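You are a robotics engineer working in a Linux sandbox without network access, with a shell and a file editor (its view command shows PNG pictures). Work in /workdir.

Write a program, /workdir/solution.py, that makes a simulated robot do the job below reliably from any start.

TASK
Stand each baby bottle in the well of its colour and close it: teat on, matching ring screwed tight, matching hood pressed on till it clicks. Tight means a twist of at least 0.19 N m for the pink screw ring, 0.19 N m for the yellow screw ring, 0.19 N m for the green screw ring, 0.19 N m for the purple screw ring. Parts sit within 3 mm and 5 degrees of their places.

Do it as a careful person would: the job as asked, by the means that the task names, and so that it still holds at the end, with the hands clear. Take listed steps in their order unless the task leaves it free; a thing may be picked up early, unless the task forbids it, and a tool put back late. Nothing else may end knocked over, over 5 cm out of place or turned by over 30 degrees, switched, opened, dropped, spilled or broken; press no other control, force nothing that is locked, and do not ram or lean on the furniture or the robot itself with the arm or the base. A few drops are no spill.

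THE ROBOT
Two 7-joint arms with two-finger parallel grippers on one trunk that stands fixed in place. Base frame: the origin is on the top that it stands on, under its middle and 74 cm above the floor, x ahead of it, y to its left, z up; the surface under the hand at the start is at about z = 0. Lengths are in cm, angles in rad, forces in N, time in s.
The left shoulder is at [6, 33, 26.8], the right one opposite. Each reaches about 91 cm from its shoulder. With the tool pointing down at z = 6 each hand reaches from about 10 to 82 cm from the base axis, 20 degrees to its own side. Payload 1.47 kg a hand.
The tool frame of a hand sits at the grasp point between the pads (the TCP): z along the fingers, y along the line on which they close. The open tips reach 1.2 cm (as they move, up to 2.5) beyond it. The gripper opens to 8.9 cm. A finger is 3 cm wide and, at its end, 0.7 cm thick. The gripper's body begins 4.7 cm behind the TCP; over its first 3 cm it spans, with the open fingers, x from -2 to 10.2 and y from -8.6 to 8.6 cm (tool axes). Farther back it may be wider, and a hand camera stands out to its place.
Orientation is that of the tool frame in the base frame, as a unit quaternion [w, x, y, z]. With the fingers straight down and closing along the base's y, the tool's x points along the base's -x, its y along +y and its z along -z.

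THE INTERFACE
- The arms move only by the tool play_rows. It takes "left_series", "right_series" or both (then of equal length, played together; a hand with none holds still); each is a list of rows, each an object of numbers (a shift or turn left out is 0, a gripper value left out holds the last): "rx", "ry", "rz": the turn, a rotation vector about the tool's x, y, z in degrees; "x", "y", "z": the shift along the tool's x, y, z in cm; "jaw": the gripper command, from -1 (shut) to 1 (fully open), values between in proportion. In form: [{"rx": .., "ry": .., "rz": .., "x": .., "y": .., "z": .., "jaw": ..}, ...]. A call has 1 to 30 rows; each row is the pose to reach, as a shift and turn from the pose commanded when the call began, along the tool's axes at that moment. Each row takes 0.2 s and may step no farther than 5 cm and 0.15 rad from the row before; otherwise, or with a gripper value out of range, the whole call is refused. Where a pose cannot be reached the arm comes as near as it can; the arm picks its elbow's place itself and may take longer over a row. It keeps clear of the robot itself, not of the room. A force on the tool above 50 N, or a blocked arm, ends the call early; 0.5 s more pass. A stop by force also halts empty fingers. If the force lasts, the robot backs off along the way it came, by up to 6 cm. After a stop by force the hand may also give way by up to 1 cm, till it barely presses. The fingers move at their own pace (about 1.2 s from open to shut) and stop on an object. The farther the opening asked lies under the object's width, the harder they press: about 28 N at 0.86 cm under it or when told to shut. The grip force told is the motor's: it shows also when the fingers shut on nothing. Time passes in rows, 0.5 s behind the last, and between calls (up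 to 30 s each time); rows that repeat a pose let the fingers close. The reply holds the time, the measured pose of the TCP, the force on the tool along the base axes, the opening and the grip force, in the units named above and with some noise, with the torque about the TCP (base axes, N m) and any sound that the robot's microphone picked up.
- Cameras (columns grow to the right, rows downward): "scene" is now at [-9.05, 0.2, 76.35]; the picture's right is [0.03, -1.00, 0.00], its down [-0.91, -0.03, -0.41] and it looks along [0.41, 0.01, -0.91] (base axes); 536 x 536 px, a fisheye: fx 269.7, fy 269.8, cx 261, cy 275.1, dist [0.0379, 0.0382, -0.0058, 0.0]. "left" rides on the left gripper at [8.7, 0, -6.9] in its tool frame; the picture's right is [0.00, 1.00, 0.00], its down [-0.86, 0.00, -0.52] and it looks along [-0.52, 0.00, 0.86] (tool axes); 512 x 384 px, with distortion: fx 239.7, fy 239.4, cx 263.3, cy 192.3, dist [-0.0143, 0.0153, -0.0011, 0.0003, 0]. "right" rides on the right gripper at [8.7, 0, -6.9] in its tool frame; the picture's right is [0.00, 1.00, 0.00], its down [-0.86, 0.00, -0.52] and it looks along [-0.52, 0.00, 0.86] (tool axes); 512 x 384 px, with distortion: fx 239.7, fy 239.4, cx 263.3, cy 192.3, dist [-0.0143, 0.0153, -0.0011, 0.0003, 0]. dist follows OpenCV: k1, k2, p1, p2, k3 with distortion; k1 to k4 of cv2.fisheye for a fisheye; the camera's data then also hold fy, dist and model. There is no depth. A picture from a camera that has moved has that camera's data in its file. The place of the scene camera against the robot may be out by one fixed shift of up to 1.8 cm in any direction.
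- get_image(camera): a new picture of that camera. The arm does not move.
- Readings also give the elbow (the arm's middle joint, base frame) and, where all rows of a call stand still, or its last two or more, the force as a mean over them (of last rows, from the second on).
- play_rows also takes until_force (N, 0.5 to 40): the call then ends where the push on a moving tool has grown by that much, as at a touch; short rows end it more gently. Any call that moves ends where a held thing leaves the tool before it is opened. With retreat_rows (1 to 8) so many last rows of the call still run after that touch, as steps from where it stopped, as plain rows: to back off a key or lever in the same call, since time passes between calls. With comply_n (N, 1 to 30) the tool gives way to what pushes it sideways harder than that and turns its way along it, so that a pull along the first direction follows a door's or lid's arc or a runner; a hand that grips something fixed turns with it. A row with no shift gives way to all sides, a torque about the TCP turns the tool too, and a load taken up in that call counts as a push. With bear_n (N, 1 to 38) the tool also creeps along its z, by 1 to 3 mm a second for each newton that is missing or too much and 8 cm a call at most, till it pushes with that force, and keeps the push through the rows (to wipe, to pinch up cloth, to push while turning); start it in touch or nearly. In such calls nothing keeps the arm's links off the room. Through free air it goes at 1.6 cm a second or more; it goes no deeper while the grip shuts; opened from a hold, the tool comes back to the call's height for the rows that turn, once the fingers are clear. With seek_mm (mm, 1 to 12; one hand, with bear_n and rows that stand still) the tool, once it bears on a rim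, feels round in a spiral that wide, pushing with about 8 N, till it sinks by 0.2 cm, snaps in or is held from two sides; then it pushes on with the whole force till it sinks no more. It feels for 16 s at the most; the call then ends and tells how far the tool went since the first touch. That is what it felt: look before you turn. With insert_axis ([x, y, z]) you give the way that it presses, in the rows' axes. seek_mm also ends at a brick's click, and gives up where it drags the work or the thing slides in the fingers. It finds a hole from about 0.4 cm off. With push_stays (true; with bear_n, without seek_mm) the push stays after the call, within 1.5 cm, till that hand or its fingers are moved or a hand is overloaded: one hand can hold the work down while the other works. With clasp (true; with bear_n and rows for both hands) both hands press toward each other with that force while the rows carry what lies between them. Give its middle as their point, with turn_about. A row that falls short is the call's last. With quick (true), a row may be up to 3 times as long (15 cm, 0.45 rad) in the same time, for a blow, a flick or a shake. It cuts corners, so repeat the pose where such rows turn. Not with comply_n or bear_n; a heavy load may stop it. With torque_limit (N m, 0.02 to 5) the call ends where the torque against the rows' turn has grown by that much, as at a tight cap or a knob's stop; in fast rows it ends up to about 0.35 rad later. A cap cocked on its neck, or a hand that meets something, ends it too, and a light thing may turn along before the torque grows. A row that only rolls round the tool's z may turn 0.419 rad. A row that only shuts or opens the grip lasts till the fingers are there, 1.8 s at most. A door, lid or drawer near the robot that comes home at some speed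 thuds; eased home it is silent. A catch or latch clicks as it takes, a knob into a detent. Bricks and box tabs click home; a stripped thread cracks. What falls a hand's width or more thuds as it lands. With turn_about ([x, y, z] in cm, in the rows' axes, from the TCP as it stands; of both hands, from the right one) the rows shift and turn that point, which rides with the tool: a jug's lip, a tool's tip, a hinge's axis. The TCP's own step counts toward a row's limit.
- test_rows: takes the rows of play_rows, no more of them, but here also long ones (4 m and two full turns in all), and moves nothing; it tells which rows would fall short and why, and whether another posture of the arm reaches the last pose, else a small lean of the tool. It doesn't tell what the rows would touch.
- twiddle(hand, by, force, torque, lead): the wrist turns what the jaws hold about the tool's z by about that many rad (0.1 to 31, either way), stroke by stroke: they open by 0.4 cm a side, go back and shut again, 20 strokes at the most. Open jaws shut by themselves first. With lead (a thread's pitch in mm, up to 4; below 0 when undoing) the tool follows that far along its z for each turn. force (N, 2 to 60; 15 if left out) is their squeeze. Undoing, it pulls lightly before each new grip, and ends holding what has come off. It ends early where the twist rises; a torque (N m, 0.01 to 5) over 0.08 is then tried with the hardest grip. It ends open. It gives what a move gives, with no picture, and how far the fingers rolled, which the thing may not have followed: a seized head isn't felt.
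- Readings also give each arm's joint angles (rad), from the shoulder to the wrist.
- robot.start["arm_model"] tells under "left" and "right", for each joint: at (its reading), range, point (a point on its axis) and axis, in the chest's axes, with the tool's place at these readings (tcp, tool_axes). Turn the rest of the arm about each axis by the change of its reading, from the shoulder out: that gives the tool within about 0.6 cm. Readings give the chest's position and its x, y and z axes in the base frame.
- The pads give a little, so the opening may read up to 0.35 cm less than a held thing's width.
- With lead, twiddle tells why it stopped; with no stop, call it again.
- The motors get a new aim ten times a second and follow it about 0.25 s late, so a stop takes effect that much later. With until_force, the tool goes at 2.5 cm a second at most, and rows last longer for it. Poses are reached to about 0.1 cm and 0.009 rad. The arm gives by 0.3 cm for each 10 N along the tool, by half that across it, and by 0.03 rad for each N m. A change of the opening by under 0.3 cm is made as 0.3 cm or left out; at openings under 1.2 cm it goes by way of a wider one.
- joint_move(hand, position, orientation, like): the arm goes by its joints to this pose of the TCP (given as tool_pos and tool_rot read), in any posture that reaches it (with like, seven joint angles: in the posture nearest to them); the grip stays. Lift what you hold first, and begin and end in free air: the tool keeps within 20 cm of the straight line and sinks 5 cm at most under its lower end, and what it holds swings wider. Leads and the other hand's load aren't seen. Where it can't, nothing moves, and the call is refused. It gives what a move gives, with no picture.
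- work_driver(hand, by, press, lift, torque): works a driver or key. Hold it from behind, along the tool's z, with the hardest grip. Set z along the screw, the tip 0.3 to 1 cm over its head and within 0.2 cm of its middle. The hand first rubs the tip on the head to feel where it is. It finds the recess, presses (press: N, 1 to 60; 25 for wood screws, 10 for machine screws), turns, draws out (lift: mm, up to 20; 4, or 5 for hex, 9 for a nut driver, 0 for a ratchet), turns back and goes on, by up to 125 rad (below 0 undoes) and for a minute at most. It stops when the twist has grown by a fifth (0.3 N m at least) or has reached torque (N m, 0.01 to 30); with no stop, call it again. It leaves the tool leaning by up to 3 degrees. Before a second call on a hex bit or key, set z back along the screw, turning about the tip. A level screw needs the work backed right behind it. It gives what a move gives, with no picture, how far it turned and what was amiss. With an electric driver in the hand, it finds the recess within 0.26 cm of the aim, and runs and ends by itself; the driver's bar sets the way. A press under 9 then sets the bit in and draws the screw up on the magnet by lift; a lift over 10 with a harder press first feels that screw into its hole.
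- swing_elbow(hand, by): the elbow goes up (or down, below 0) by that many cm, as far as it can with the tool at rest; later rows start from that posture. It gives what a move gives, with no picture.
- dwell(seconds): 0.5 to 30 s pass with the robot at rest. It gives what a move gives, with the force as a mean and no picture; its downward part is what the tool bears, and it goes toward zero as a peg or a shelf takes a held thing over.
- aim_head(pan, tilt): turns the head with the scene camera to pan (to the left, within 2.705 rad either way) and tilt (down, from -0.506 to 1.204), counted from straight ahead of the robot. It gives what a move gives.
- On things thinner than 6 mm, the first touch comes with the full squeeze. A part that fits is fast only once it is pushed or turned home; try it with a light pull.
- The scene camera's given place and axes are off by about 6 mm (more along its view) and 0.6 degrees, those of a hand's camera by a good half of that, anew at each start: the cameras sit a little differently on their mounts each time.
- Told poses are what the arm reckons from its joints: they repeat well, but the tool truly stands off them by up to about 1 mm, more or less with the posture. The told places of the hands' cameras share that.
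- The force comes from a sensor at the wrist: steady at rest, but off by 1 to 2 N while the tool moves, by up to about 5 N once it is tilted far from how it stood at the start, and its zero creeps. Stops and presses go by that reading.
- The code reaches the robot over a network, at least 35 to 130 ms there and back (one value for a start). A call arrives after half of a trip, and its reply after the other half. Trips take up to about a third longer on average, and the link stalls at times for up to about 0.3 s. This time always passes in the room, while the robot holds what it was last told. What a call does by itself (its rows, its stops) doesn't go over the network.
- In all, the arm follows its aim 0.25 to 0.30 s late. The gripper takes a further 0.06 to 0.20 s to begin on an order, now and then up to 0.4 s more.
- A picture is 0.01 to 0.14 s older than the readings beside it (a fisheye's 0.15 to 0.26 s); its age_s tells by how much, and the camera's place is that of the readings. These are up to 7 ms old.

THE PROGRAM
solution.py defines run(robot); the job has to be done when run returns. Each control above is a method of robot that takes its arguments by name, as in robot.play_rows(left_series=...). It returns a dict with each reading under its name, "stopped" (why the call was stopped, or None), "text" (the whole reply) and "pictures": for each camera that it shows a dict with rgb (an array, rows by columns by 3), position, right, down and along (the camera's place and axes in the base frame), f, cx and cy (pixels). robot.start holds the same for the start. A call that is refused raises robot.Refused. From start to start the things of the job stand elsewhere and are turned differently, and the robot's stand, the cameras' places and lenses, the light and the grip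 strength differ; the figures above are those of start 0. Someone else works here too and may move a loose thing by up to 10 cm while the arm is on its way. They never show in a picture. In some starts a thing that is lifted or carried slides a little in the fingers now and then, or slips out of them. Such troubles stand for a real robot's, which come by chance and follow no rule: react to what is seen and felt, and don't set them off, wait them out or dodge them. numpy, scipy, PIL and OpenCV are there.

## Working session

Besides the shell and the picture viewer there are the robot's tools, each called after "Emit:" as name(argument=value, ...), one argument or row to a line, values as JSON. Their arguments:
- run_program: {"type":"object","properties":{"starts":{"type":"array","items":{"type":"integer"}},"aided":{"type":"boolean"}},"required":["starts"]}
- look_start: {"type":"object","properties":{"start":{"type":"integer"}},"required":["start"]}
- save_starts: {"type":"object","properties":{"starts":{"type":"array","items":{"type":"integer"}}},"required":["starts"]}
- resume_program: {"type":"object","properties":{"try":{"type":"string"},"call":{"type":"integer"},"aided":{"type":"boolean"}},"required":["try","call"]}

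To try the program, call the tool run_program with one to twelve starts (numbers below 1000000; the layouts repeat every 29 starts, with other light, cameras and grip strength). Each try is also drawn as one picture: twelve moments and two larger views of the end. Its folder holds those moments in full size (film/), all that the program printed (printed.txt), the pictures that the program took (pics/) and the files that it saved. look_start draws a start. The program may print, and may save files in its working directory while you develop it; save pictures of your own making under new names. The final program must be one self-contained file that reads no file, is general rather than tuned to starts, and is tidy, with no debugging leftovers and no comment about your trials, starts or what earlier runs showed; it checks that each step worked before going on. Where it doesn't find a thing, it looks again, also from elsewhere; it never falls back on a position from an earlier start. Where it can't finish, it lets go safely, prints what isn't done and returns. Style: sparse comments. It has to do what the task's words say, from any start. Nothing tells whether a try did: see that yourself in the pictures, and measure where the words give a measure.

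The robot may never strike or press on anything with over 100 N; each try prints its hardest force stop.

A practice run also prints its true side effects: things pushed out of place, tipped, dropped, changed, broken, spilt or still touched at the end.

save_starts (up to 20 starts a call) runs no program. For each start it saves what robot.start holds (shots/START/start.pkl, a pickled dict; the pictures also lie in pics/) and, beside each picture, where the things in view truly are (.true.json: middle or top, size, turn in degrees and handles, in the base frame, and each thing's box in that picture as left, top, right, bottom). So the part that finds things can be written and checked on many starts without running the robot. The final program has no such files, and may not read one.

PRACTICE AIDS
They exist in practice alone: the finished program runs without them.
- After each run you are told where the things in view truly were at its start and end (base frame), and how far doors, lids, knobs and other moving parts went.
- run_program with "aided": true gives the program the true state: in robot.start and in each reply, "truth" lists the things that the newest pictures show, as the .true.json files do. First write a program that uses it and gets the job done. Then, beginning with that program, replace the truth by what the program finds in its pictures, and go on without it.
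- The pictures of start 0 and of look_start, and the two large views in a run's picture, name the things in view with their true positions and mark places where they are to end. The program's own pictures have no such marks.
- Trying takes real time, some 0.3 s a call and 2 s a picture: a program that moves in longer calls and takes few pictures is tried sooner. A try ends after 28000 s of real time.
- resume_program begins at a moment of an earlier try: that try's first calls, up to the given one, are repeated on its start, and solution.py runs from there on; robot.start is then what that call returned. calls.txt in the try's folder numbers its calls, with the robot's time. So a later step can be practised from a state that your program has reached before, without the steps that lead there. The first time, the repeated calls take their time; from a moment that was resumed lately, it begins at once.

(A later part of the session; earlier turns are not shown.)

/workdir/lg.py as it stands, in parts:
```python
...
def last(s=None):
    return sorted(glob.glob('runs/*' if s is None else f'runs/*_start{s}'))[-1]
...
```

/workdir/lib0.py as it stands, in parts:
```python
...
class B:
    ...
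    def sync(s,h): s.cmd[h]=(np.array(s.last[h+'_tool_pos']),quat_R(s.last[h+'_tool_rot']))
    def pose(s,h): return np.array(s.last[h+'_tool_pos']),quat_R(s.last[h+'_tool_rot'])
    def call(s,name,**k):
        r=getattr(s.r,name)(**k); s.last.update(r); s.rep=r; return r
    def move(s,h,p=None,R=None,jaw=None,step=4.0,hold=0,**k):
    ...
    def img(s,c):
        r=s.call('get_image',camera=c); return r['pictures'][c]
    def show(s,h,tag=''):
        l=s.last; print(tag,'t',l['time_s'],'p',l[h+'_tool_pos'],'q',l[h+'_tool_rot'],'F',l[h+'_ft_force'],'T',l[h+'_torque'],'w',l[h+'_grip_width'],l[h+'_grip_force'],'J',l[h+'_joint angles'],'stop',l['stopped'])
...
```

```bash
cd /workdir; cat src/7_work.py src/dev.py
```

```text
    # ------------------------------------------------------------ keeping track of the parts

    def locate(self, view, part, half=1.5):
        """Where the part stands, if the view shows it within `half` of where it was."""
        feet = grid(part.foot, half, 0.25 if half < 2 else 0.5)
        for other in self.room.parts:
            if other is not part and not other.home and tone(other.colour) == tone(part.colour):
                feet = feet[np.linalg.norm(feet - other.foot, axis=1) > 3.5]
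        feet = feet[self.room.rack_distance(feet) > 1.5]
        for score, start, _ in search([view], part.kind, part.colour, feet):
            foot, _, quality = fit([view], part.kind, part.colour, start, UP, LEVEL)
            debug("locate", part, half, "score", score, "quality", quality, foot)
            if quality > 0.5 and score > (0.08 if half < 2 else 0.25):
                return foot
        return None

    def follow_part(self, arm, part):
        """Looks at the part and its neighbours; True if they are all still about where they were."""
        view, still = arm.look(), True
        for other in self.room.parts:
            if other is not part and not other.home and np.linalg.norm(other.foot - part.foot) < 24:
                score, _ = match(view, other.kind, other.colour, grid(other.foot, 0.6, 0.3))
                foot = self.locate(view, other, 12.0) if score.max() < 0.4 else None
                if foot is not None and np.linalg.norm(foot - other.foot) > 1.5:
                    debug("NEIGHBOUR MOVED", other, other.foot, foot)
                    other.foot, still = foot, False
        foot = self.locate(view, part)
        if foot is None:
            foot = self.locate(view, part, 13.0)
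        if foot is None:
            raise Setback(f"the {part} is not where it was")
        still &= np.linalg.norm(foot - part.foot) < 1.0
        part.foot = foot
        return still

    def inspect(self, view, resting=False):
        """Finds how the part lies in the hand."""
        grasp = self.grasp
        arm, pose = grasp.arm, grasp.pose
        across = arm.frame[:, 1]
        ahead = np.cross(UP, across)
        squash = np.eye(3) - np.outer(across, across) * (1 - arm.width / 3.5) * (pose.kind == "teat")
        if resting:
            shifts, pivots = [0.3 * ahead, 0.05 * across], ()
        elif pose.kind == "bottle":
            shifts, pivots = [0.2 * ahead, 0.05 * across, 0.4 * UP], 0.06 * across
        else:
            shifts, pivots = [0.1 * ahead, 0.05 * across, 0.2 * UP], 0.03 * across
        foot, axis, quality = fit([view], pose.kind, pose.colour, pose.foot, pose.axis, shifts, pivots,
                                  arm.place + arm.frame[:, 2] * 1.5, squash, clear_foot=True)
        debug("in hand", pose, "quality", quality, "shift", (foot - pose.foot) @ arm.frame, "pivot",
              np.degrees(np.cross(pose.axis, axis) @ across), "foot", foot)
        if quality > 0.35:
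            grasp.foot, grasp.axis = (foot - arm.place) @ arm.frame, axis @ arm.frame
        return quality

    def sight_seat(self, arm, view, colour):
        """Corrects the place of the well, or of the bottle that stands in it."""
        if self.stack(colour):
            kind, start = "bottle", np.r_[self.seat(arm, "bottle", colour)[:2], WELL_FLOOR]
        else:
            kind, start = "well", arm.wells[colour]
        foot, _, quality = fit([view], kind, colour, start, UP, 0.1 * LEVEL)
        debug("seat", kind, colour, "quality", quality, "shift", foot - start, foot)
        if quality > 0.35 and np.linalg.norm((foot - arm.wells[colour])[:2]) < 0.5:
            self.play[colour] = (foot - arm.wells[colour]) * [1, 1, 0]

    # ------------------------------------------------------------ picking up and setting down

    def stack(self, colour):
        return [part for part in self.room.parts if part.home == colour]

    def seat(self, arm, kind, colour):
        return np.r_[(arm.wells[colour] + self.play[colour])[:2], GRIPS[kind].rests_at]

    def choices(self, part, colour=None, room=None):
        """(cost, stance) to pick the part up with, counting how well it suits setting it on that bottle, if any."""
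        grip, rated, room = GRIPS[part.kind], [], room or self.room
        holds = {lean: hold_point(part.kind, lean) for lean in np.radians(grip.leans)}
        for arm in self.arms:
            picks = stances_round(arm, self.arms, room, part.foot, holds, grip.opening, HOVER, [part])
            best = {pick.lean: 0.0 for pick in picks}
            if colour and picks:
                puts = stances_round(arm, self.arms, room, self.seat(arm, part.kind, colour),
                                     {lean: holds[lean] for lean in best}, grip.opening, HOVER + 3,
                                     [other for other in room.parts if other.home == colour])
                best = {put.lean: put.cost for put in puts[::-1]}
            rated += [(pick.cost + best[pick.lean], pick) for pick in picks if pick.lean in best]
        return sorted(rated, key=lambda entry: entry[0])

    def pick(self, part, colour=None):
        """Takes the part; False if no stance will do."""
        grip, bound_for = GRIPS[part.kind], [self.room.wells[colour]] if colour else []
        for _ in range(3):
            choices = varied([stance for _, stance in self.choices(part, colour)], 12)
            stance = next((stance for stance in choices if self.enter(stance, grip.opening, (), bound_for)), None)
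            if stance is None:
                return False
            arm, offset = stance.arm, stance.place - part.foot
            debug("pick", part, arm.side, "lean", np.degrees(stance.lean), "fold", stance.fold, "cost", stance.cost)
            for height in (part.height - grip.tips + 1.5, 0.0):
                if not self.follow_part(arm, part):
                    debug("MOVED", part)
                    break
                arm.settle(np.r_[(part.foot + offset)[:2], arm.aim[2]], stance.frame)
                if arm.lower(part.foot + offset + UP * height, 6):
                    debug("TOUCHED", part)
                    break
            else:
                arm.set_jaws(grip.closing)
                self.grasp = Grasp(arm, part, (part.foot - arm.place) @ arm.frame * [1, 0, 1], UP @ arm.frame)
                if self.grasp.holds and self.inspect(arm.look(), resting=True) > 0.35:
                    self.room.parts.remove(part)
                    return True
                debug("MISSED", part)
                self.grasp = None
                arm.set_jaws(grip.opening)
            arm.rise(HOVER)
        raise Setback(f"the {part} could not be picked up")

    def carry_path(self, arm, goal, load):
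        """The lowest clear way to the stance's hover pose."""
        shares = np.linspace(0, 1, 21)[:, None]
        curve, frames, _, _ = arm.chain.forward(arm.joints + shares * (goal.joints - arm.joints))
        yaws = np.unwrap(np.arctan2(frames[:, 1, 1], frames[:, 0, 1]))
        spin = wrap(np.arctan2(goal.frame[1, 1], goal.frame[0, 1]) - np.arctan2(arm.frame[1, 1], arm.frame[0, 1]))
        spin += 2 * np.pi * np.round((yaws[-1] - yaws[0] - spin) / (2 * np.pi))
        frames = turn(shares * spin * UP) @ arm.frame
        straight = arm.place + shares * (goal.above - arm.place)
        shape = np.r_[hand_shape(arm.width), load]
        for height in goal.above[2] + np.array([0, 3, 6, 9, 14, 22]):
            for blend in (0, 0.5, 1):
                path = np.c_[(straight + blend * (curve - straight))[:, :2], np.full(len(shares), height)]
                radius = np.linalg.norm((path - arm.chain.base)[:, :2], axis=1)
                points = path[:, None] + shape @ frames.swapaxes(1, 2)
                fixed = robot_distance(points, self.arms).min(1)
                if (radius.min() > min(24, radius[0] - 1, radius[-1] - 1) and self.room.distance(points).min() > 0.9
                        and fixed.min() > min(2, fixed[0] - 0.3, fixed[-1] - 0.3)):
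                    yield path, frames

    def carry(self, seat, height, between=()):
        """Takes the held part to this height over the seat; False if there is no way."""
        grasp = self.grasp
        arm, load = grasp.arm, Part(grasp.part.kind, None, grasp.foot, grasp.axis).shell()
        goals = stances_round(arm, self.arms, self.room, seat, {grasp.lean: grasp.foot}, GRIPS[grasp.part.kind].opening,
                              height - (arm.frame @ grasp.foot)[2], between)
        goals.sort(key=lambda goal: goal.cost + 0.4 * np.abs(goal.joints - arm.joints)[[2, 4, 6]].sum())
        for goal in varied(goals, 8):
            for path, frames in islice(self.carry_path(arm, goal, load), 2):
                poses = dense([(arm.place, arm.frame)] + list(zip(path, frames)) + [(goal.above, goal.frame)], 3.0)
                if arm.can_follow(poses + descent(goal) + [(np.r_[goal.place[:2], HOVER + 2], goal.frame)]):
                    debug("carry at", path[0, 2], "goal cost", goal.cost)
                    if not arm.follow(poses) or not grasp.holds:
                        raise Setback(f"the {grasp.part} did not get there: {arm.stopped}")
                    return True
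        return False

    def release(self, foot, home=None):
        arm, part = self.grasp.arm, self.grasp.part
        part.foot, part.axis, part.home = foot, UP, home
        self.room.parts.append(part)
        self.grasp = None
        arm.set_jaws(GRIPS[part.kind].opening)
        arm.rise(HOVER + 2)

    def free_spots(self, near):
        """Places on the table that are clear and easy for both arms, nearest first."""
        spots = grid(np.array([34.0, 0, 0]), (24, 50), 2.0)
        cost = np.linalg.norm(spots - near, axis=1) / 25 + 8 * ramp(self.room.distance(spots + UP * 2), 13, 5) ** 2
        cost += 6 * ramp(robot_distance(spots, self.arms), 20, 8) + 100 * (self.room.distance(spots + UP * 2) < 5)
        cost += 3 * ramp(np.max([np.linalg.norm(spots - arm.chain.base, axis=1) for arm in self.arms], 0), 58, 75)
        for _ in range(5):
            spot = spots[cost.argmin()]
            cost[np.linalg.norm(spots - spot, axis=1) < 10] = np.inf
            yield spot

    def set_aside(self):
        """Stands the held part on a free place on the table."""
        grasp = self.grasp
        spot = next((spot for spot in self.free_spots(grasp.pose.foot) if self.carry(spot, 3.0)), None)
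        if spot is None:
            raise Setback(f"there is no place for the {grasp.part}")
        self.inspect(grasp.arm.look())
        grasp.arm.settle(*grasp.upright_at(spot + UP * 1.5))
        grasp.arm.lower(grasp.upright_at(spot - UP * 0.4)[0], 4, 0.25)
        debug("aside", grasp.part, grasp.pose.foot)
        self.release(spot)

    def insert(self, colour):
        """Lowers the part into its place; it is let go only once it has gone all the way down."""
        grasp = self.grasp
        arm, part, grip = grasp.arm, grasp.part, GRIPS[grasp.part.kind]
        for attempt in range(6):
            view = arm.look()
            self.inspect(view)
            self.sight_seat(arm, view.without(grasp.pose.shell()), colour)
            seat = self.seat(arm, part.kind, colour) + level(2.4 * attempt) * 0.06 * max(attempt - 1, 0)
            arm.settle(*grasp.upright_at(np.r_[seat[:2], grip.aims_at]))
            arm.clicked = False
            touched = arm.lower(grasp.upright_at(seat - UP * 0.5)[0], grip.push, 0.25)
            high = grasp.pose.foot[2] - seat[2]
            debug("put", part, touched, "high", high, "off", grasp.pose.foot - seat, arm.force)
            if not grasp.holds:
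                raise Setback(f"the {part} slipped out")
            if high < grip.leeway:
                break
            arm.move(grasp.upright_at(np.r_[seat[:2], grip.aims_at])[0])
        else:
            raise Setback(f"the {part} does not go into its place")
        if part.kind == "hood":
            if not arm.clicked:
                arm.lower(arm.place - UP * 1.4, 19, 0.1)
            debug("hood", grasp.pose.foot, bool(arm.stopped), arm.clicked)
            if arm.clicked and grasp.pose.foot[2] < 12.8:
                self.snapped.add(colour)
        self.release(seat, colour)
        view = arm.look()
        self.sight_seat(arm, view, colour)
        debug("check", fit([view], part.kind, part.colour, seat, UP, 0.2 * LEVEL, 0.1 * LEVEL))

    def relay(self, part):
        debug("RELAY", part)
        if not self.pick(part):
            raise Setback(f"the {part} is out of reach")
        self.set_aside()

    def bring(self, colour, kind):
        loose = [part for part in self.room.parts if part.kind == kind and part.colour in (None, colour) and not part.home]
        if not loose:
            raise Setback(f"no {kind} was found")
        part = max(loose, key=lambda part: part.foot @ (self.room.wells[colour] - self.room.wells[COLOURS[-1]]))
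        for _ in range(3):
            if not self.pick(part, colour):
                self.relay(part)
            elif self.carry(self.seat(self.grasp.arm, kind, colour), GRIPS[kind].passes_at, self.stack(colour)):
                return self.insert(colour)
            else:
                self.set_aside()
        raise Setback(f"there is no way to take the {part} to its place")

    def clear_corners(self):
        """Moves out the parts that would be hard to get at once the bottles stand in the rack."""
        for part in [part for part in self.room.parts if part.kind != "bottle"]:
            later = Room([other for other in self.room.parts if other.kind != "bottle"], self.room.wells, self.room.card)
            later.parts += [Part(kind, None, np.r_[well[:2], GRIPS[kind].rests_at], home=colour)
                            for kind in ("bottle", "hood") for colour, well in self.room.wells.items()]
            if robot_distance(part.foot, self.arms) < 14:
                costs = [min([cost for cost, _ in self.choices(part, room=room)] + [99]) for room in (self.room, later)]
                debug("corner", part, part.foot, costs)
                if costs[1] > max(11, costs[0] + 3):
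                    self.relay(part)

    # ------------------------------------------------------------ closing a bottle

    def over_bottle(self, colour, height, width):
        return [stance for arm in self.arms for stance in
                stances_round(arm, self.arms, self.room, np.r_[self.seat(arm, "ring", colour)[:2], height],
                              {0.0: np.zeros(3)}, width, HOVER + 1, self.stack(colour))]

    def strokes(self, colour):
        """(stance, angle) for each unbroken range through which a wrist can roll over the bottle, best first."""
        runs = []
        stances = self.over_bottle(colour, 14.0, 7.0)
        for stance in sorted(stances, key=lambda s: (s.arm.side, s.fold, s.roll)):
            last = runs[-1][-1] if runs else None
            if last and last.arm is stance.arm and last.fold == stance.fold and stance.roll - last.roll < 0.25:
                runs[-1].append(stance)
            else:
                runs.append([stance])
        spans = [run[skip:skip + count] for run in runs for count in (31, 16, 8) for skip in range(0, len(run), count // 4 + 1)]
        spans = sorted((run for run in spans if len(run) > 6), key=lambda run: np.mean([s.cost for s in run]) + 90 / len(run))
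        return [(run[0], run[-1].roll - run[0].roll) for run in spans]

    def screw(self, colour):
        for stance, span in self.strokes(colour)[:12]:
            rolled = [(stance.place, stance.frame @ turn(UP * angle)) for angle in np.linspace(0, span, 6)[1:]]
            if self.enter(stance, 7.0, rolled):
                break
        else:
            raise Setback("no hand gets at the ring")
        arm = stance.arm
        debug("screw", arm.side, "fold", stance.fold, "span", span, "cost", stance.cost)
        self.sight_seat(arm, arm.look(), colour)
        spot, turned = self.seat(arm, "ring", colour) * [1, 1, 0], 0.0

        def take(height, closing):
            """Rolls back to the start of a stroke and grips the ring; gives the opening."""
            rolled = (turn_of(stance.frame.T @ arm.frame)[2] + 0.3) % (2 * np.pi) - 0.3
            arm.settle(spot + UP * height, stance.frame @ turn(UP * rolled))
            arm.roll(-rolled, 0.4, then=closing)
            return arm.width

        def twist(angle, step, press, limit):
            """Turns the ring under a push, lets go and gives how far it went."""
            before, top = arm.frame, arm.place[2]
            arm.roll(angle, step, bear_n=press, torque_limit=float(np.clip(limit - arm.torque[2], 0.2, 0.6)))
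            stopped, went = "torque" in (arm.stopped or ""), (turn_of(before.T @ arm.frame)[2] + 0.3) % (2 * np.pi) - 0.3
            debug("  turned", went, stopped, "sank", top - arm.place[2], arm.place - spot, arm.force, arm.torque, arm.width)
            if press > 20 and not arm.stopped:
                arm.bear(2.0)
            arm.set_jaws(7.0)
            return stopped, went

        stops, needed = 0, 11.3
        for _ in range(16):
            if turned < needed - 0.1:
                if not 5.1 < take(14.3 - min(0.05 * turned, 0.5), 4.0) < 5.9:
                    raise Setback("the ring is not on the bottle")
                strokes = np.ceil((needed - turned) / span)
                stopped, went = twist((needed - turned) / strokes, 0.3, 11, 0.3)
                turned = needed if stopped else turned + went
            elif take(15.0, 3.6) > 5.1:
                debug("WIDTH", arm.width)
                arm.set_jaws(7.0)
                needed += 3.5
            else:
                arm.bear(37)
                debug("  pressed", arm.width, arm.place - spot, arm.force, arm.torque)
                stopped, went = twist(min(span, 1.6), 0.06, 37, 0.36)
                stops += stopped
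                if stops >= 2 and stopped and went < 0.4:
                    break
        else:
            raise Setback("the ring does not get tight")
        arm.rise(HOVER + 2)
        view = arm.look()
        self.sight_seat(arm, view, colour)
        debug("check", fit([view], "ring", colour, spot + UP * 11.3, UP, 0.2 * LEVEL, 0.1 * LEVEL))

    def press(self, colour):
        if colour in self.snapped:
            return
        choices = varied(sorted(self.over_bottle(colour, 19.0, 1.0), key=lambda stance: stance.cost), 10)
        stance = next((stance for stance in choices if self.enter(stance, 0.0)), None)
        if stance is None:
            raise Setback("no hand gets at the hood")
        arm = stance.arm
        arm.set_jaws(0)
        arm.settle(stance.above, stance.frame)
        arm.lower(stance.place, 3, 0.25)
        debug("hood touch", arm.place, arm.force, "heard" in arm.text)
        arm.lower(arm.place - UP * 1.6, 24, 0.1)
        debug("hood press", arm.place, arm.force, "heard" in arm.text)
        arm.rise(HOVER + 3)
        arm.look()

    # ------------------------------------------------------------ the whole job

    def recover(self):
        """Frees the hands and finds out where everything is now."""
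        if self.grasp and self.grasp.holds:
            self.grasp.arm.rise(min(self.grasp.arm.place[2] + 3, HOVER))
            self.set_aside()
        for arm in self.arms:
            if arm.parked is None:
                arm.look()
                arm.set_jaws(7.0)
                self.withdraw(arm)
                arm.look()
        self.grasp = None
        self.survey()

    def persist(self, action, *args):
        for _ in range(2):
            try:
                action(*args)
                return True
            except Setback as setback:
                print(*args, setback)
                debug("SETBACK", setback)
                self.recover()
        return False

    def work(self):
        self.persist(self.clear_corners)
        steps = [[(self.bring, "bottle")], [(self.bring, "teat")], [(self.bring, "ring"), (self.screw,)],
                 [(self.bring, "hood"), (self.press,)]]
        for number, actions in enumerate(steps):
            for colour in COLOURS:
                debug("=====", colour, number)
                if self.done[colour] == number and all(self.persist(action, colour, *args) for action, *args in actions):
                    self.done[colour] += 1
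        for arm in self.arms:
            self.withdraw(arm)
        print(self.done)


def run(robot):
    job = Job(robot)
    job.prepare()
    job.work()


# ---- development harness
import pickle as _pickle, traceback as _tb, time as _time
_T=[_time.time(), _time.process_time()]
_LOG = []
_NOTES = []
np.set_printoptions(precision=2, suppress=True, linewidth=220)
def _fmt(x):
    if isinstance(x, (float, np.floating)): return f"{x:.2f}"
    if isinstance(x, (tuple, list)): return "(" + ", ".join(map(_fmt, x)) + ")"
    return str(x)
def debug(*a):
    _NOTES.append(f"[{len(_LOG)}] " + " ".join(map(_fmt, a)))
    open("live.txt", "a").write(_NOTES[-1] + "\n")
class _Spy:
    def __init__(s, robot):
        s._r = robot; s.Refused = robot.Refused; s.start = {k: v for k, v in robot.start.items() if k != "truth"}
        s._log("start", {}, robot.start); _LOG.clear(); s.first = {k: v for k, v in robot.start.items()}
    def _log(s, name, args, r):
        e = {k: v for k, v in r.items() if k not in ("pictures", "arm_model")}
        e["pictures"] = {c: {k: v for k, v in p.items() if k != "rgb"} for c, p in (r.get("pictures") or {}).items()}
        e['wall'] = (_T[2] - _T[0], _time.time() - _T[2], _T[3] - _T[1]) if len(_T) > 2 else (0, 0, 0)
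        _T[:] = [_time.time(), _time.process_time()]
        _LOG.append((name, args, e))
    def __getattr__(s, name):
        def f(**k):
            _T[2:] = [_time.time(), _time.process_time()]
            try: r = getattr(s._r, name)(**k)
            except s.Refused as e:
                _LOG.append((name, k, {"refused": str(e)})); raise
            s._log(name, k, r)
            return {a: b for a, b in r.items() if a != "truth"}
        return f
_run = run
def run(robot):
    spy = _Spy(robot)
    try: _run(spy)
    except Exception:
        _NOTES.append(_tb.format_exc()); print(_tb.format_exc()[-400:])
    finally:
        _pickle.dump((spy.first, _LOG), open("log.pkl", "wb")); open("notes.txt", "w").write("\n".join(_NOTES) + "\n")
```

```bash
cd /workdir; ls runs | tail -12; cat nt.sh; cat lg.py; cat data.py; cat lib0.py | head -60
```

```text
027_start0
028_start0
028_start1
028_start4
029_start15
029_start2
029_start3
029_start4
029_start5
029_start6
029_start7
029_start8
#!/bin/bash
grep -v "test every\|rejected\|\] found\|locate.*12.00" runs/$1/notes.txt | awk -v a="$2" -v b="$3" '{n=substr($1,2)+0} n>=a&&n<=b' | cut -c1-${4:-150}
import pickle,sys,glob,numpy as np
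from scipy.spatial.transform import Rotation as Rot
np.set_printoptions(precision=2,suppress=True,linewidth=220)
def last(s=None):
    return sorted(glob.glob('runs/*' if s is None else f'runs/*_start{s}'))[-1]
def rd(d):
    d=d if '/' in d else (last(d) if d!='-' else last())
    return d,*pickle.load(open(d+'/log.pkl','rb'))
def Rq(q): return Rot.from_quat(np.roll(q,-1)).as_matrix()
def line(i,n,a,r,truth=None):
    if 'refused' in r: return f'{i} {n} REFUSED {r["refused"][:200]}'
    h=a.get('hand') or a.get('camera') or ('left' if 'left_series' in a else 'right')
    if n=='get_image': s=f'{i} img {h}'
    elif n=='test_rows': s=f'{i} test {r["text"][:200]}'
    else:
        R=Rq(r[h+'_tool_rot']); o={k:v for k,v in a.items() if not k.endswith('series') and k not in('hand','position','orientation','like')}
        ex=[x[:150] for x in r['text'].split('\n') if not x.startswith(('left','right','chest','head','time_s','taken'))]
        s=f'{i} {n[:4]} {h[0]} n{len(a.get(h+"_series",[]))} t{r["time_s"]:.0f} {np.array(r[h+"_tool_pos"])} yaw{np.degrees(np.arctan2(R[1,1],R[0,1]))+90:.0f} ln{np.degrees(np.arccos(min(1,-R[2,2]))):.0f} F{r[h+"_ft_force"]} Tz{r[h+"_torque"][2]} w{r[h+"_grip_width"]}/{r[h+"_grip_force"]}'+(f' J{np.round(r[h+"_joint angles"],1)}' if JJ else '')+f' {o or ""} {ex or ""}'
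    if truth: s+=' '+' '.join(f'{t["centre"]}/{t["tilt"]}/{t["yaw"]:.0f}' for t in r.get('truth',[]) if truth in t['name'] and (n=='get_image' or 'test' in n or np.hypot(*(np.array(t['centre'][:2])-r[h+'_tool_pos'][:2]))<25))
    return s
JJ=False
if __name__=='__main__':
    JJ='-j' in sys.argv; A=[x for x in sys.argv if x!='-j']
    d,first,L=rd(A[1]); a=int(A[2]) if len(A)>2 else 0; b=int(A[3]) if len(A)>3 else len(L)
    notes=open(d+'/notes.txt').read().split('\n')
    for i,(n,ar,r) in enumerate(L,1):
        if a<=i<=b:
            print(line(i,n,ar,r,A[4] if len(A)>4 else None))
            for x in notes:
                if x.startswith(f'[{i}] ') and ' test ' not in x[:12]: print('     ',x[:250])
from vt import *
import ih,os
exec(open('src/3_space.py').read())
def get(run):
    d,first,L,P,g=views_of('runs/'+run)
    f=d+'/mounts.pkl'
    if not os.path.exists(f): pickle.dump(ih.mounts(P,g),open(f,'wb'))
    M,W=pickle.load(open(f,'rb'))
    return P,g,M,W,L
def parts_of(e):
    out=[]
    for t in e['truth']:
        k,c=kind_of(t)
        if k in PROFILES:
            p=Part(k,c,foot_of(t)); p.tilt=t['tilt']; out.append(p)
    return out
def unhidden(v,p,parts,pts):
    ok=np.ones(len(pts),bool)
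    s=np.linspace(.05,.97,30)[:,None,None]; rays=v.eye+(pts-v.eye)*s
    for q in parts:
        if q is not p: ok&=q.distance(rays).min(0)>0.3
    return ok
import numpy as np, cv2, pickle, json
from scipy.spatial.transform import Rotation as Rot

def quat_R(q): return Rot.from_quat([q[1],q[2],q[3],q[0]]).as_matrix()
def R_quat(R):
    q=Rot.from_matrix(R).as_quat(); return [float(q[3]),float(q[0]),float(q[1]),float(q[2])]
def down(yaw,pitch=0):
    # yaw: direction of the tool's x (camera side), degrees; pitch>0 turns the fingers away from the camera side
    a=np.radians(yaw); x=np.array([np.cos(a),np.sin(a),0]); z=np.array([0,0,-1.]); R=np.c_[x,np.cross(z,x),z]
    return R@Rot.from_rotvec([0,-np.radians(pitch),0]).as_matrix()
class B:
    def __init__(s,robot):
        s.r=robot; s.last=dict(robot.start); s.cmd={}; s.n=0
        for h in('left','right'): s.sync(h)
    def sync(s,h): s.cmd[h]=(np.array(s.last[h+'_tool_pos']),quat_R(s.last[h+'_tool_rot']))
    def pose(s,h): return np.array(s.last[h+'_tool_pos']),quat_R(s.last[h+'_tool_rot'])
    def call(s,name,**k):
        r=getattr(s.r,name)(**k); s.last.update(r); s.rep=r; return r
    def move(s,h,p=None,R=None,jaw=None,step=4.0,hold=0,**k):
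        p0,R0=s.cmd[h]; p=p0 if p is None else np.array(p,float); R=R0 if R is None else R
        rv=Rot.from_matrix(R0.T@R).as_rotvec(); d=R0.T@(p-p0)
        n=max(1,int(np.ceil(max(np.linalg.norm(d)/step,np.linalg.norm(rv)/0.14))))
        rows=[]
        for i in list(range(1,n+1))+[n]*hold:
            a=d*i/n; b=np.degrees(rv)*i/n
            row=dict(x=a[0],y=a[1],z=a[2],rx=b[0],ry=b[1],rz=b[2]); row={u:float(v) for u,v in row.items()}
            if jaw is not None: row['jaw']=float(jaw)
            rows.append(row)
        r=s.call('play_rows',**{h+'_series':rows},**k)
        if r['stopped'] or k: s.sync(h)
        else: s.cmd[h]=(p,R)
        return r
    def jm(s,h,p,R,**k):
        r=s.call('joint_move',hand=h,position=[float(v) for v in p],orientation=R_quat(R),**k); s.cmd[h]=(np.array(p,float),R); return r
    def img(s,c):
        r=s.call('get_image',camera=c); return r['pictures'][c]
    def show(s,h,tag=''):
        l=s.last; print(tag,'t',l['time_s'],'p',l[h+'_tool_pos'],'q',l[h+'_tool_rot'],'F',l[h+'_ft_force'],'T',l[h+'_torque'],'w',l[h+'_grip_width'],l[h+'_grip_force'],'J',l[h+'_joint angles'],'stop',l['stopped'])
    def extra(s):
        print('   >>',[x for x in s.rep['text'].split('\n') if not x.startswith(('left_','right_','chest','head','time_s'))])
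    def truth(s,name):
        return [(t['centre'],t['yaw'],t['tilt']) for t in s.rep.get('truth',[]) if name in t['name']]
def J(w): return w/8.9*2-1
class Arm:
    def __init__(s,m,chest):
        s.at=np.array(m['at']); s.lim=np.array(m['range']); s.pt=np.array(m['point'])+chest; a=np.array(m['axis']); s.ax=a/np.linalg.norm(a,axis=1)[:,None]
        s.tcp=np.array(m['tcp'])+chest; u,_,v=np.linalg.svd(np.array(m['tool_axes']).T); s.R=u@v
    def fk(s,q):
        Rs=Rot.from_rotvec(s.ax*(np.asarray(q)-s.at)[:,None]).as_matrix(); R=np.eye(3); t=np.zeros(3); P=[];A=[]
        for i in range(7):
            P.append(R@s.pt[i]+t); A.append(R@s.ax[i]); t=t+R@(s.pt[i]-Rs[i]@s.pt[i]); R=R@Rs[i]
        return R@s.tcp+t,R@s.R,np.array(P),np.array(A)
    def ik(s,p,R,q0=None,it=100):
        if q0 is None:
            h=np.arctan2(p[1]-s.pt[0][1],p[0]-s.pt[0][0]); sg=s.ax[0][2]; y=np.arctan2(R[1,0],R[0,0])
            q0=np.array([sg*h,0,0,1.2,0,1.2,0]); 
            if sg<0 or True:
                best=None
                for q7 in np.linspace(-3,3,13):
                    for q4 in (1.,2.):
```

```bash
cd /workdir; for r in runs/029*; do echo $r; grep -E "put .* (ring|hood)|hood " $r/notes.txt | grep -v "locate\|found\|in hand\|pick\|rejected\|corner" | cut -c1-130 | head -30; done 2>/dev/null | head -120
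```

```text
runs/029_start15
[241] put pink ring True high -0.03 off [ 0.03  0.04 -0.03] [0.5 0.3 0.9]
[293] put yellow ring True high 0.55 off [-0.02 -0.04  0.55] [0.2 0.6 0.3]
[297] put yellow ring True high 0.01 off [0.04 0.   0.01] [0.5 0.3 0. ]
[356] put green ring False high 4.12 off [0.   0.05 4.12] [0.5 0.6 0. ]
[359] put green ring False high 3.92 off [ 0.05 -0.05  3.92] [0.5 0.1 0.3]
[363] put green ring False high 5.17 off [0.02 0.09 5.17] [ 0.6  0.3 -0.1]
[367] put green ring False high 5.17 off [-0.09 -0.2   5.17] [ 0.3  0.3 -0.4]
[371] put green ring False high 5.16 off [ 0.16 -0.07  5.16] [ 0.2  0.2 -0.3]
[375] put green ring True high 0.97 off [0.13 0.05 0.97] [0.2 0.1 1.2]
[432] put green ring True high 0.73 off [0.02 0.12 0.73] [0.4 0.5 1.2]
[436] put green ring True high 0.79 off [0.01 0.05 0.79] [-0.1  0.2  2.4]
[440] put green ring True high 0.79 off [0.03 0.02 0.79] [0.4 0.2 1.7]
[444] put green ring True high 0.03 off [-0.02 -0.03  0.03] [0.3 0.4 0.8]
[498] put purple ring True high -0.06 off [ 0.03 -0.01 -0.06] [-0.1  0.3  1.1]
[549] put pink hood True high -0.04 off [ 0.1   0.02 -0.04] [-0.2 -0.4  1.1]
[550] hood [25.45 43.44 12.53] False False
[560] hood touch [25.18 43.21 19.93] [-0.2 -0.1  1.4] False
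[561] hood press [25.32 43.41 19.93] [-0.7 -0.2  3.1] False
[580] put yellow hood True high 0.03 off [-0.    0.1   0.03] [-0.6  0.   1.3]
[581] hood [25.35 34.51 12.38] False True
[601] put green hood True high -0.03 off [ 0.09 -0.02 -0.03] [-0.2  0.4  0.5]
[602] hood [25.4  25.67 12.55] False False
[612] hood touch [25.18 25.58 19.54] [-0.2  0.1  0.8] True
[613] hood press [25.27 25.55 19.57] [-0.5  0.   1.6] False
[632] put purple hood True high -0.16 off [ 0.04 -0.02 -0.16] [-0.1 -0.1  0.2]
[633] hood [25.34 16.71 12.32] False True
runs/029_start2
[219] put pink ring True high 0.13 off [-0.03  0.03  0.13] [-0.2  0.2  1.5]
[272] put yellow ring True high -0.04 off [ 0.04 -0.03 -0.04] [-0.1  0.4  0.9]
[340] put green ring True high 0.69 off [0.04 0.02 0.69] [ 0.1 -0.1  0. ]
[344] put green ring True high 0.60 off [-0.04 -0.03  0.6 ] [ 0.  -0.1 -0.3]
[348] put green ring True high 0.08 off [0.04 0.05 0.08] [ 0.  -0.3  0.4]
[402] put purple ring True high 0.47 off [0.01 0.05 0.47] [0.  0.4 0.1]
[406] put purple ring True high 0.01 off [0.04 0.01 0.01] [ 0.   0.5 -0.2]
[458] put pink hood True high -0.04 off [ 0.06  0.12 -0.04] [-0.2  0.3  0.8]
[459] hood [25.16 13.48 12.71] False False
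[469] hood touch [25.24 13.28 19.51] [0.1 0.  1.2] False
[470] hood press [25.31 13.53 19.37] [-1.7 -3.1 23. ] True
[489] put yellow hood False high -0.46 off [-0.   -0.   -0.46] [-0.6  0.1  1.1]
[490] hood [25.21  4.17 12.42] True True
[511] put green hood True high -0.09 off [ 0.06 -0.04 -0.09] [0.  0.5 0.6]
[512] hood [25.14 -4.28 12.38] True True
[531] put purple hood True high -0.16 off [ 0.1   0.12 -0.16] [0.2 0.3 0.8]
[532] hood [ 25.33 -12.9   12.28] False True
runs/029_start3
[234] put pink ring True high -0.06 off [ 0.07  0.04 -0.06] [-0.5  0.1  0.7]
[286] put green ring True high 0.03 off [0.02 0.02 0.03] [-0.8  0.2  0.8]
[340] put purple ring True high -0.04 off [ 0.03  0.04 -0.04] [-0.6 -0.2  0.6]
[393] put pink hood True high -0.07 off [-0.05  0.08 -0.07] [-0.8  0.3  1.2]
[394] hood [24.92 13.36 12.33] False True
[413] put green hood True high -0.11 off [ 0.02  0.03 -0.11] [-0.7  0.8 -0.4]
[414] hood [25.2  -4.27 12.39] False True
[434] put purple hood True high -0.05 off [-0.02  0.03 -0.05] [-0.9  0.2  0.4]
[435] hood [ 25.28 -13.02  12.38] False True
runs/029_start4
[228] put pink ring True high -0.04 off [ 0.07  0.04 -0.04] [-0.6 -0.4  0.3]
[281] put yellow ring True high 0.02 off [-0.05  0.04  0.02] [-0.9 -0.3  0.5]
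[334] put green ring True high 0.70 off [ 0.02 -0.07  0.7 ] [-0.9  0.1 -0.4]
[338] put green ring True high -0.00 off [-0.01 -0.02 -0.  ] [-1.  -0.2  0.5]
[391] put purple ring True high 0.02 off [0.02 0.01 0.02] [-0.7  0.6  0.8]
[444] put pink hood True high -0.10 off [ 0.07 -0.03 -0.1 ] [-0.3  0.3  0. ]
[445] hood [25.51 33.3  12.38] True True
[465] put yellow hood True high -0.07 off [ 0.01 -0.05 -0.07] [-0.2  0.2  0.2]
[466] hood [25.36 24.21 12.41] False True
[488] put green hood True high -0.05 off [ 0.06  0.02 -0.05] [-0.1 -0.1  1.2]
[489] hood [25.2  15.8  12.38] False True
[510] put purple hood False high -0.42 off [-0.01  0.05 -0.42] [-0.4 -0.6  3. ]
[511] hood [25.26  7.06 12.29] False True
runs/029_start5
[255] put pink ring True high -0.03 off [ 0.06  0.11 -0.03] [0.3 0.1 0.5]
runs/029_start6
[232] put pink ring True high 0.70 off [-0.   -0.05  0.7 ] [-0.7  0.4  2.3]
[236] put pink ring True high 0.62 off [ 0.08 -0.    0.62] [-0.2 -0.1  0.1]
[240] put pink ring True high 0.60 off [0.03 0.01 0.6 ] [-0.4  0.2  2.1]
[244] put pink ring True high -0.14 off [ 0.   -0.01 -0.14] [-0.1 -0.3  0.9]
[297] put green ring True high 0.58 off [ 0.01 -0.07  0.58] [-0.3 -0.1  0.8]
[300] put green ring True high 0.60 off [ 0.03 -0.01  0.6 ] [-0.4 -0.4  0.7]
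[304] put green ring True high 0.01 off [0.01 0.   0.01] [-0.2 -0.1  0.6]
[359] put purple ring True high 0.78 off [0.09 0.02 0.78] [ 0.2 -0.4  1.1]
[363] put purple ring True high -0.03 off [-0.02 -0.02 -0.03] [ 0.  -0.6  0.9]
[415] put pink hood True high -0.01 off [ 0.07 -0.03 -0.01] [-0.3 -0.1  1.2]
[416] hood [25.44 23.13 12.42] False True
[437] put green hood True high 0.01 off [-0.01 -0.06  0.01] [-0.2  0.4  1.2]
[438] hood [25.12  5.44 12.56] True True
[458] put purple hood True high -0.02 off [ 0.08 -0.06 -0.02] [-0.3  0.1  0.3]
[459] hood [25.47 -3.44 12.62] False False
[469] hood touch [25.07 -3.27 19.95] [-0.2  0.1  0.8] False
[470] hood press [25.09 -3.64 19.52] [-4.4  1.7 20.5] True
runs/029_start7
[253] put pink ring True high -0.10 off [ 0.12 -0.02 -0.1 ] [-0.2 -0.9  1.2]
[312] put yellow ring True high 0.67 off [-0.04 -0.02  0.67] [ 0.3 -1.2  0.9]
[316] put yellow ring True high 0.60 off [0.06 0.01 0.6 ] [ 0.5 -1.2  1.3]
[320] put yellow ring True high 0.63 off [0.04 0.01 0.63] [ 0.2 -1.1  2.8]
[324] put yellow ring True high 0.30 off [-0.01 -0.02  0.3 ] [ 0.6 -1.2  1. ]
[328] put yellow ring True high 0.75 off [ 0.09 -0.03  0.75] [ 0.6 -1.2  1.2]
[332] put yellow ring True high 0.68 off [ 0.01 -0.    0.68] [ 0.3 -1.1  2.3]
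[375] put yellow ring True high 0.66 off [-0.01  0.1   0.66] [ 0.2 -0.9  1.1]
[379] put yellow ring True high 0.69 off [0.06 0.11 0.69] [ 0.1 -0.6 -0.5]
[383] put yellow ring True high 0.35 off [0.02 0.05 0.35] [ 0.4 -0.6 -0.1]
[387] put yellow ring True high -0.04 off [-0.01  0.02 -0.04] [ 0.6 -0.9  0.2]
[441] put green ring True high 0.00 off [ 0.04 -0.04  0.  ] [ 0.9 -0.9  1.6]
[503] put purple ring True high 0.10 off [-0.04 -0.02  0.1 ] [ 0.9 -1.4  1.3]
runs/029_start8
[222] put pink ring True high 0.58 off [0.   0.02 0.58] [-0.1  0.   0.7]
[226] put pink ring True high 0.48 off [0.07 0.05 0.48] [ 0.   0.1 -0.2]
[230] put pink ring False high -0.53 off [-0.08 -0.02 -0.53] [-0.2  0.1  0.2]
[283] put yellow ring True high 0.70 off [ 0.03 -0.01  0.7 ] [ 0.1 -0.2 -0.3]
[287] put yellow ring True high 0.08 off [0.   0.02 0.08] [ 0.2 -0.2 -0.6]
[341] put green ring True high 0.01 off [0.   0.05 0.01] [ 0.1 -0.5  0.8]
[395] put purple ring True high -0.06 off [ 0.03  0.02 -0.06] [-0.2 -0.4  0.7]
[447] put pink hood True high -0.10 off [ 0.1  -0.01 -0.1 ] [-0.2 -0.3  0.5]
[448] hood [25.34  3.36 12.36] False True
[471] put yellow hood True high -0.01 off [ 0.03  0.02 -0.01] [ 0.1 -0.2  1. ]
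[472] hood [25.39 -5.91 12.47] False False
[482] hood touch [25.13 -5.56 19.59] [-0.1 -0.2  1.3] False
[483] hood press [25.26 -5.97 19.49] [ 0.4 -0.4  1.3] True
[500] SETBACK the green hood did not get there: stopped in row 7 (right hand): the held thing left the tool; the commanded pose is
[522] SETBACK the green hood is not where it was
[555] put purple hood True high -0.06 off [ 0.07 -0.05 -0.06] [-0.1 -0.2  1. ]
```

```bash
cd /workdir; python3 lg.py runs/029_start8 218 232 "pink" | cut -c1-330
cat > e7.py <<'EOF'
def run(robot):
    b=B(robot); h='right' if abs(robot.start['right_tool_pos'][2]-15)<4 else 'left'
    b.show(h)
    p0,R=b.pose(h)
    def tr():
        out=[]
        for t in b.rep.get('truth',[]):
            if np.hypot(t['centre'][0]-p0[0],t['centre'][1]-p0[1])<4 and 'well' not in t['name']: out.append((t['name'][:12],t['centre'],t['tilt']))
        return out
    def seek(mm,n):
        t0=b.last['time_s']
        b.call('play_rows',**{h+'_series':[{'z':0.0}]*2},bear_n=n,seek_mm=mm); b.sync(h)
        print('  seek',round(b.last['time_s']-t0,1),np.round(b.pose(h)[0]-p0,2),b.last[h+'_ft_force'],[x for x in b.rep['text'].split('\n') if not x.startswith(('left_','right_','chest','head','time_s'))]); b.img(h); print('   ',tr())
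    b.img(h); print(tr())
    seek(3,6)
    p1=b.pose(h)[0]
    for d,mm,n in (((.25,0),3,6),((-.25,0),3,6),((0,.25),3,6),((0,-.25),3,6),((.25,.25),4,4),((-.3,.3),4,8),((-.2,-.2),4,4)):
        b.move(h,np.r_[b.pose(h)[0][:2],p0[2]+1.2]); b.move(h,np.r_[p1[:2]+d,p0[2]+1.2],hold=1)
        b.move(h,np.r_[p1[:2]+d,p0[2]-1.0],step=.25,until_force=4)
        print(d,np.round(b.pose(h)[0]-p0,2))
        seek(mm,n)
EOF
cat lib0.py e7.py > solution.py; python3 -c "import solution"
```

```text
218 test every row is in reach [25.1, 3.2, 6.6]/0/-3 [40.0, -44.0, 0.9]/0/-170 [42.4, -12.4, 2.3]/0/179
      [218] carry at 20.04 goal cost 0.01
219 play r n23 t359 [25.03  3.06 19.98] yaw80 ln0 F[0.1, 0.3, 0.0] Tz0.0 w5.4/25.2   [25.1, 3.2, 6.6]/0/-3 [25.0, 3.0, 18.4]/0/-86 [42.4, -12.4, 2.3]/0/179
220 img right [25.1, 3.2, 6.6]/0/-3 [25.0, 3.0, 18.4]/0/-86 [42.4, -12.4, 2.3]/0/179
      [220] in hand pink ring quality 1.00 shift [-0.04  0.01 -0.06] pivot 0.03 foot [25.05  3.02 17.5 ]
      [220] seat bottle pink quality 0.81 shift [ 0. -0.  0.] [25.13  3.11  0.8 ]
221 play r n1 t360 [25.03  3.15 19.51] yaw80 ln0 F[-0.2, 0.0, -0.2] Tz-0.01 w5.4/25.7   [25.1, 3.2, 6.6]/0/-3 [25.0, 3.1, 17.9]/0/-86 [42.4, -12.4, 2.3]/0/179
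222 play r n23 t365 [25.1   3.16 14.91] yaw80 ln0 F[-0.1, 0.0, 0.7] Tz-0.02 w5.4/25.1 {'until_force': 4.0} ["stopped in row 22 (right hand): the force on the tool changed by as much as was asked; the commanded pose now lies on the row's line, as far along as "] [25.1, 3.3, 6.6]/0/-4 [25.1, 3.2, 13.3]/0/-86 [42.4, -12.4, 2.3]/0/1
      [222] put pink ring True high 0.58 off [0.   0.02 0.58] [-0.1  0.   0.7]
223 play r n2 t366 [25.11  3.12 19.46] yaw80 ln0 F[0.0, 0.0, -0.1] Tz-0.04 w5.4/25.2   [25.1, 3.2, 6.6]/0/-4 [25.1, 3.1, 17.8]/0/-86 [42.4, -12.4, 2.3]/0/179
224 img right [25.1, 3.2, 6.6]/0/-4 [25.1, 3.1, 17.9]/0/-86 [42.4, -12.4, 2.3]/0/179
      [224] in hand pink ring quality 1.00 shift [-0.01  0.02  0.04] pivot 0.18 foot [25.14  3.07 16.94]
      [224] seat bottle pink quality 0.88 shift [-0.01 -0.02  0.  ] [25.12  3.09  0.8 ]
225 play r n1 t367 [25.14  3.16 19.56] yaw80 ln0 F[0.1, -0.2, -0.2] Tz-0.02 w5.4/25.1   [25.1, 3.2, 6.6]/0/-4 [25.1, 3.1, 18.0]/0/-86 [42.4, -12.4, 2.3]/0/179
226 play r n23 t372 [25.16  3.19 14.85] yaw80 ln0 F[0.0, 0.1, -0.2] Tz-0.02 w5.4/25.4 {'until_force': 4.0} ["stopped in row 22 (right hand): the force on the tool changed by as much as was asked; the commanded pose now lies on the row's line, as far along as "] [25.1, 3.2, 6.6]/0/-4 [25.2, 3.2, 13.3]/1/-86 [42.4, -12.4, 2.3]/0/1
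      [226] put pink ring True high 0.48 off [0.07 0.05 0.48] [ 0.   0.1 -0.2]
227 play r n2 t373 [24.98  3.1  19.57] yaw80 ln0 F[-0.1, -0.3, -0.3] Tz-0.03 w5.4/25.4   [25.1, 3.2, 6.6]/0/-4 [25.0, 3.1, 18.0]/1/-86 [42.4, -12.4, 2.3]/0/179
228 img right [25.1, 3.2, 6.6]/0/-4 [25.0, 3.1, 18.0]/1/-86 [42.4, -12.4, 2.3]/0/179
      [228] in hand pink ring quality 1.00 shift [-0.02 -0.01 -0.  ] pivot 0.11 foot [24.99  3.03 17.06]
      [228] seat bottle pink quality 0.89 shift [0.01 0.03 0.  ] [25.12  3.12  0.8 ]
229 play r n1 t374 [25.09  3.17 19.59] yaw80 ln0 F[0.0, 0.0, -0.3] Tz-0.02 w5.4/25.4   [25.1, 3.2, 6.6]/0/-4 [25.1, 3.2, 18.0]/0/-86 [42.4, -12.4, 2.3]/0/179
230 play r n23 t379 [25.02  3.12 13.83] yaw80 ln0 F[-0.2, 0.1, 0.2] Tz-0.01 w5.36/25.1 {'until_force': 4.0}  [25.1, 3.2, 6.6]/1/-4 [25.0, 3.1, 12.8]/1/-85 [42.4, -12.4, 2.3]/0/179
      [230] put pink ring False high -0.53 off [-0.08 -0.02 -0.53] [-0.2  0.1  0.2]
231 play r n2 t381 [25.05  3.1  13.88] yaw80 ln0 F[0.1, -0.1, 0.0] Tz-0.02 w6.99/0.1   [25.1, 3.2, 6.6]/0/-4 [25.1, 3.2, 12.7]/0/-85 [42.4, -12.4, 2.3]/0/179
232 play r n4 t382 [25.04  3.13 23.  ] yaw80 ln0 F[0.3, -0.2, -0.2] Tz-0.02 w6.99/0.1   [25.1, 3.2, 6.6]/0/-4 [25.1, 3.2, 12.7]/0/-85 [42.4, -12.4, 2.3]/0/179
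```

Emit:
resume_program(
  try="029_start8",
  call=222,
  aided=true,
)

```text
start 8: the program ran to its end; ended at 520 s after 38 calls; force stops 0; side effects: mamila pink ring is still touched; picture: runs/030_start8/film.png
truly, at the start (base frame, cm): pink baby bottle middle [30.7, -45.5, 5.8], turned -94.0 degrees; bottle teat middle [32.0, 19.4, 2.2], turned -81.0 degrees; yellow baby bottle middle [29.5, 11.1, 5.8], turned 115.0 degrees; bottle teat middle [33.4, -6.8, 2.2], turned 59.0 degrees; green baby bottle middle [31.8, -30.9, 5.8], turned 53.0 degrees; bottle teat middle [22.1, -41.2, 2.2], turned -103.0 degrees; purple baby bottle middle [40.1, 13.5, 5.8], turned -90.0 degrees; bottle teat middle [38.3, 6.0, 2.2], turned -17.0 degrees; pink screw ring middle [40.0, -44.0, 0.9], turned -170.0 degrees; pink bottle hood middle [42.4, -12.4, 2.3], turned 179.0 degrees; yellow screw ring middle [49.3, -54.1, 0.9], turned 25.0 degrees; yellow bottle hood middle [35.7, 28.7, 2.3], turned -44.0 degrees; green screw ring middle [9.8, 8.1, 0.9], turned -16.0 degrees; green bottle hood middle [49.0, -35.6, 2.3], turned -133.0 degrees; purple screw ring middle [14.2, 25.2, 0.9], turned -176.0 degrees; purple bottle hood middle [42.6, -2.7, 2.3], turned -42.0 degrees
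truly, at the end (base frame, cm): pink baby bottle middle [24.7, 3.1, 6.7], turned 75.0 degrees; bottle teat middle [24.4, 2.8, 14.1], turned -33.0 degrees; yellow baby bottle middle [25.1, -5.6, 6.6], turned 135.0 degrees; bottle teat middle [25.0, -14.4, 14.1], turned 50.0 degrees; green baby bottle middle [25.0, -14.3, 6.6], turned 93.0 degrees; bottle teat middle [25.0, -23.4, 14.1], turned -54.0 degrees; purple baby bottle middle [25.0, -23.3, 6.6], turned -130.0 degrees; bottle teat middle [25.0, -5.6, 14.1], turned -36.0 degrees; pink screw ring middle [24.5, 2.9, 12.7], turned -81.0 degrees; pink bottle hood middle [42.4, -12.4, 2.3], turned 179.0 degrees; yellow bottle hood middle [35.7, 28.7, 2.3], turned -44.0 degrees; green screw ring middle [9.8, 8.1, 0.9], turned -16.0 degrees; green bottle hood middle [49.0, -35.6, 2.3], turned -133.0 degrees; purple screw ring middle [14.2, 25.2, 0.9], turned -176.0 degrees; purple bottle hood middle [42.6, -2.7, 2.3], turned -42.0 degrees; leaflet middle [59.9, -7.9, 13.3], turned -93.0 degrees
e']
    [('pink baby bo', [24.9, 3.2, 6.6], 0), ('bottle teat', [24.8, 3.3, 14.1], 0), ('pink screw r', [24.9, 3.3, 12.8], 0)]
(0.25, 0) [ 0.06  0.13 -0.56]
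  seek 17.3 [ 0.04 -0.06 -0.61] [-0.4, 1.3, 4.2] ["right joints allow a turn about the tool's z of: [4.014, -2.618]", 'the right tool went since the first touch: [-0.03, -0.21, -0.03]']
    [('pink baby bo', [25.1, 3.1, 6.6], 0), ('bottle teat', [25.1, 3.1, 14.1], 0), ('pink screw r', [25.1, 3.1, 12.7], 0)]
(-0.25, 0) [-0.33 -0.13 -0.58]
  seek 17.2 [-0.31 -0.23 -0.63] [2.5, 2.5, 3.8] ["right joints allow a turn about the tool's z of: [4.014, -2.618]", 'the right tool went since the first touch: [-0.02, -0.18, -0.01]']
    [('pink baby bo', [24.9, 3.0, 6.6], 1), ('bottle teat', [24.7, 2.9, 14.1], 1), ('pink screw r', [24.8, 3.0, 12.7], 1)]
(0, 0.25) [-0.33  0.11 -0.62]
  seek 17.2 [-0.44  0.1  -0.61] [3.8, -1.7, 6.5] ["right joints allow a turn about the tool's z of: [4.014, -2.618]", 'the right tool went since the first touch: [-0.16, -0.06, 0.02]']
    [('pink baby bo', [24.8, 3.2, 6.7], 2), ('bottle teat', [24.6, 3.3, 14.1], 2), ('pink screw r', [24.7, 3.3, 12.8], 1)]
(0, -0.25) [-0.39 -0.12 -0.61]
  seek 17.3 [-0.25 -0.03 -0.69] [-1.4, 1.2, 4.5] ["right joints allow a turn about the tool's z of: [4.014, -2.618]", 'the right tool went since the first touch: [0.16, 0.06, -0.04]']
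    [('pink baby bo', [24.9, 3.2, 6.6], 1), ('bottle teat', [24.7, 3.1, 14.1], 1), ('pink screw r', [24.8, 3.2, 12.7], 1)]
(0.25, 0.25) [ 0.05  0.21 -0.68]
  seek 17.2 [-0.43  0.08 -0.66] [4.8, 0.7, 2.5] ["right joints allow a turn about the tool's z of: [3.491, -2.618]", 'the right tool went since the first touch: [-0.5, -0.14, 0.02]']
    [('pink baby bo', [24.8, 3.2, 6.7], 1), ('bottle teat', [24.6, 3.2, 14.1], 1), ('pink screw r', [24.7, 3.3, 12.7], 1)]
(-0.3, 0.3) [-0.48  0.23 -0.67]
  seek 17.3 [-0.06  0.32 -0.7 ] [-2.2, 1.0, 6.3] ["right joints allow a turn about the tool's z of: [3.491, -2.618]", 'the right tool went since the first touch: [0.47, 0.02, -0.04]']
    [('pink baby bo', [25.1, 3.3, 6.7], 2), ('bottle teat', [25.0, 3.5, 14.1], 2), ('pink screw r', [25.1, 3.5, 12.7], 2)]
(-0.2, -0.2) [-0.22 -0.15 -0.71]
  seek 17.3 [-0.66 -0.21 -0.69] [6.4, -2.2, 4.9] ["right joints allow a turn about the tool's z of: [4.189, -2.618]", 'the right tool went since the first touch: [-0.43, -0.06, 0.01]']
    [('pink baby bo', [24.7, 3.1, 6.7], 2), ('bottle teat', [24.4, 2.8, 14.1], 2), ('pink screw r', [24.5, 2.9, 12.7], 2)]
```

```bash
cd /workdir; head -5 runs/030_start8/printed.txt | cut -c1-400
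```

```text
 t 365.1 p [25.1, 3.19, 14.94] q [0.0, 0.765, 0.644, 0.004] F [-0.1, 0.0, 0.7] T [0.02, 0.0, -0.02] w 5.4 25.6 J [0.428, -0.124, 0.651, 2.395, 0.098, 0.84, -0.389] stop stopped in row 22 (right hand): the force on the tool changed by as much as was asked; the commanded pose now lies on the row's line, as far along as the tool got
[('pink baby bo', [25.1, 3.3, 6.6], 0), ('bottle teat', [25.1, 3.3, 14.1], 0), ('pink screw r', [25.1, 3.2, 13.3], 0)]
  seek 4.2 [-0.15  0.09 -0.56] [0.0, -0.2, 0.7] ["right joints allow a turn about the tool's z of: [4.014, -2.618]", 'the right tool went since the first touch: [-0.23, 0.03, -0.55]', 'stopped in row 2 (right hand): it sank and bears again, or is held from two sides; the commanded pose is now the measured one']
    [('pink baby bo', [24.9, 3.2, 6.6], 0), ('bottle teat', [24.8, 3.3, 14.1], 0), ('pink screw r', [24.9, 3.3, 12.8], 0)]
(0.25, 0) [ 0.06  0.13 -0.56]
```

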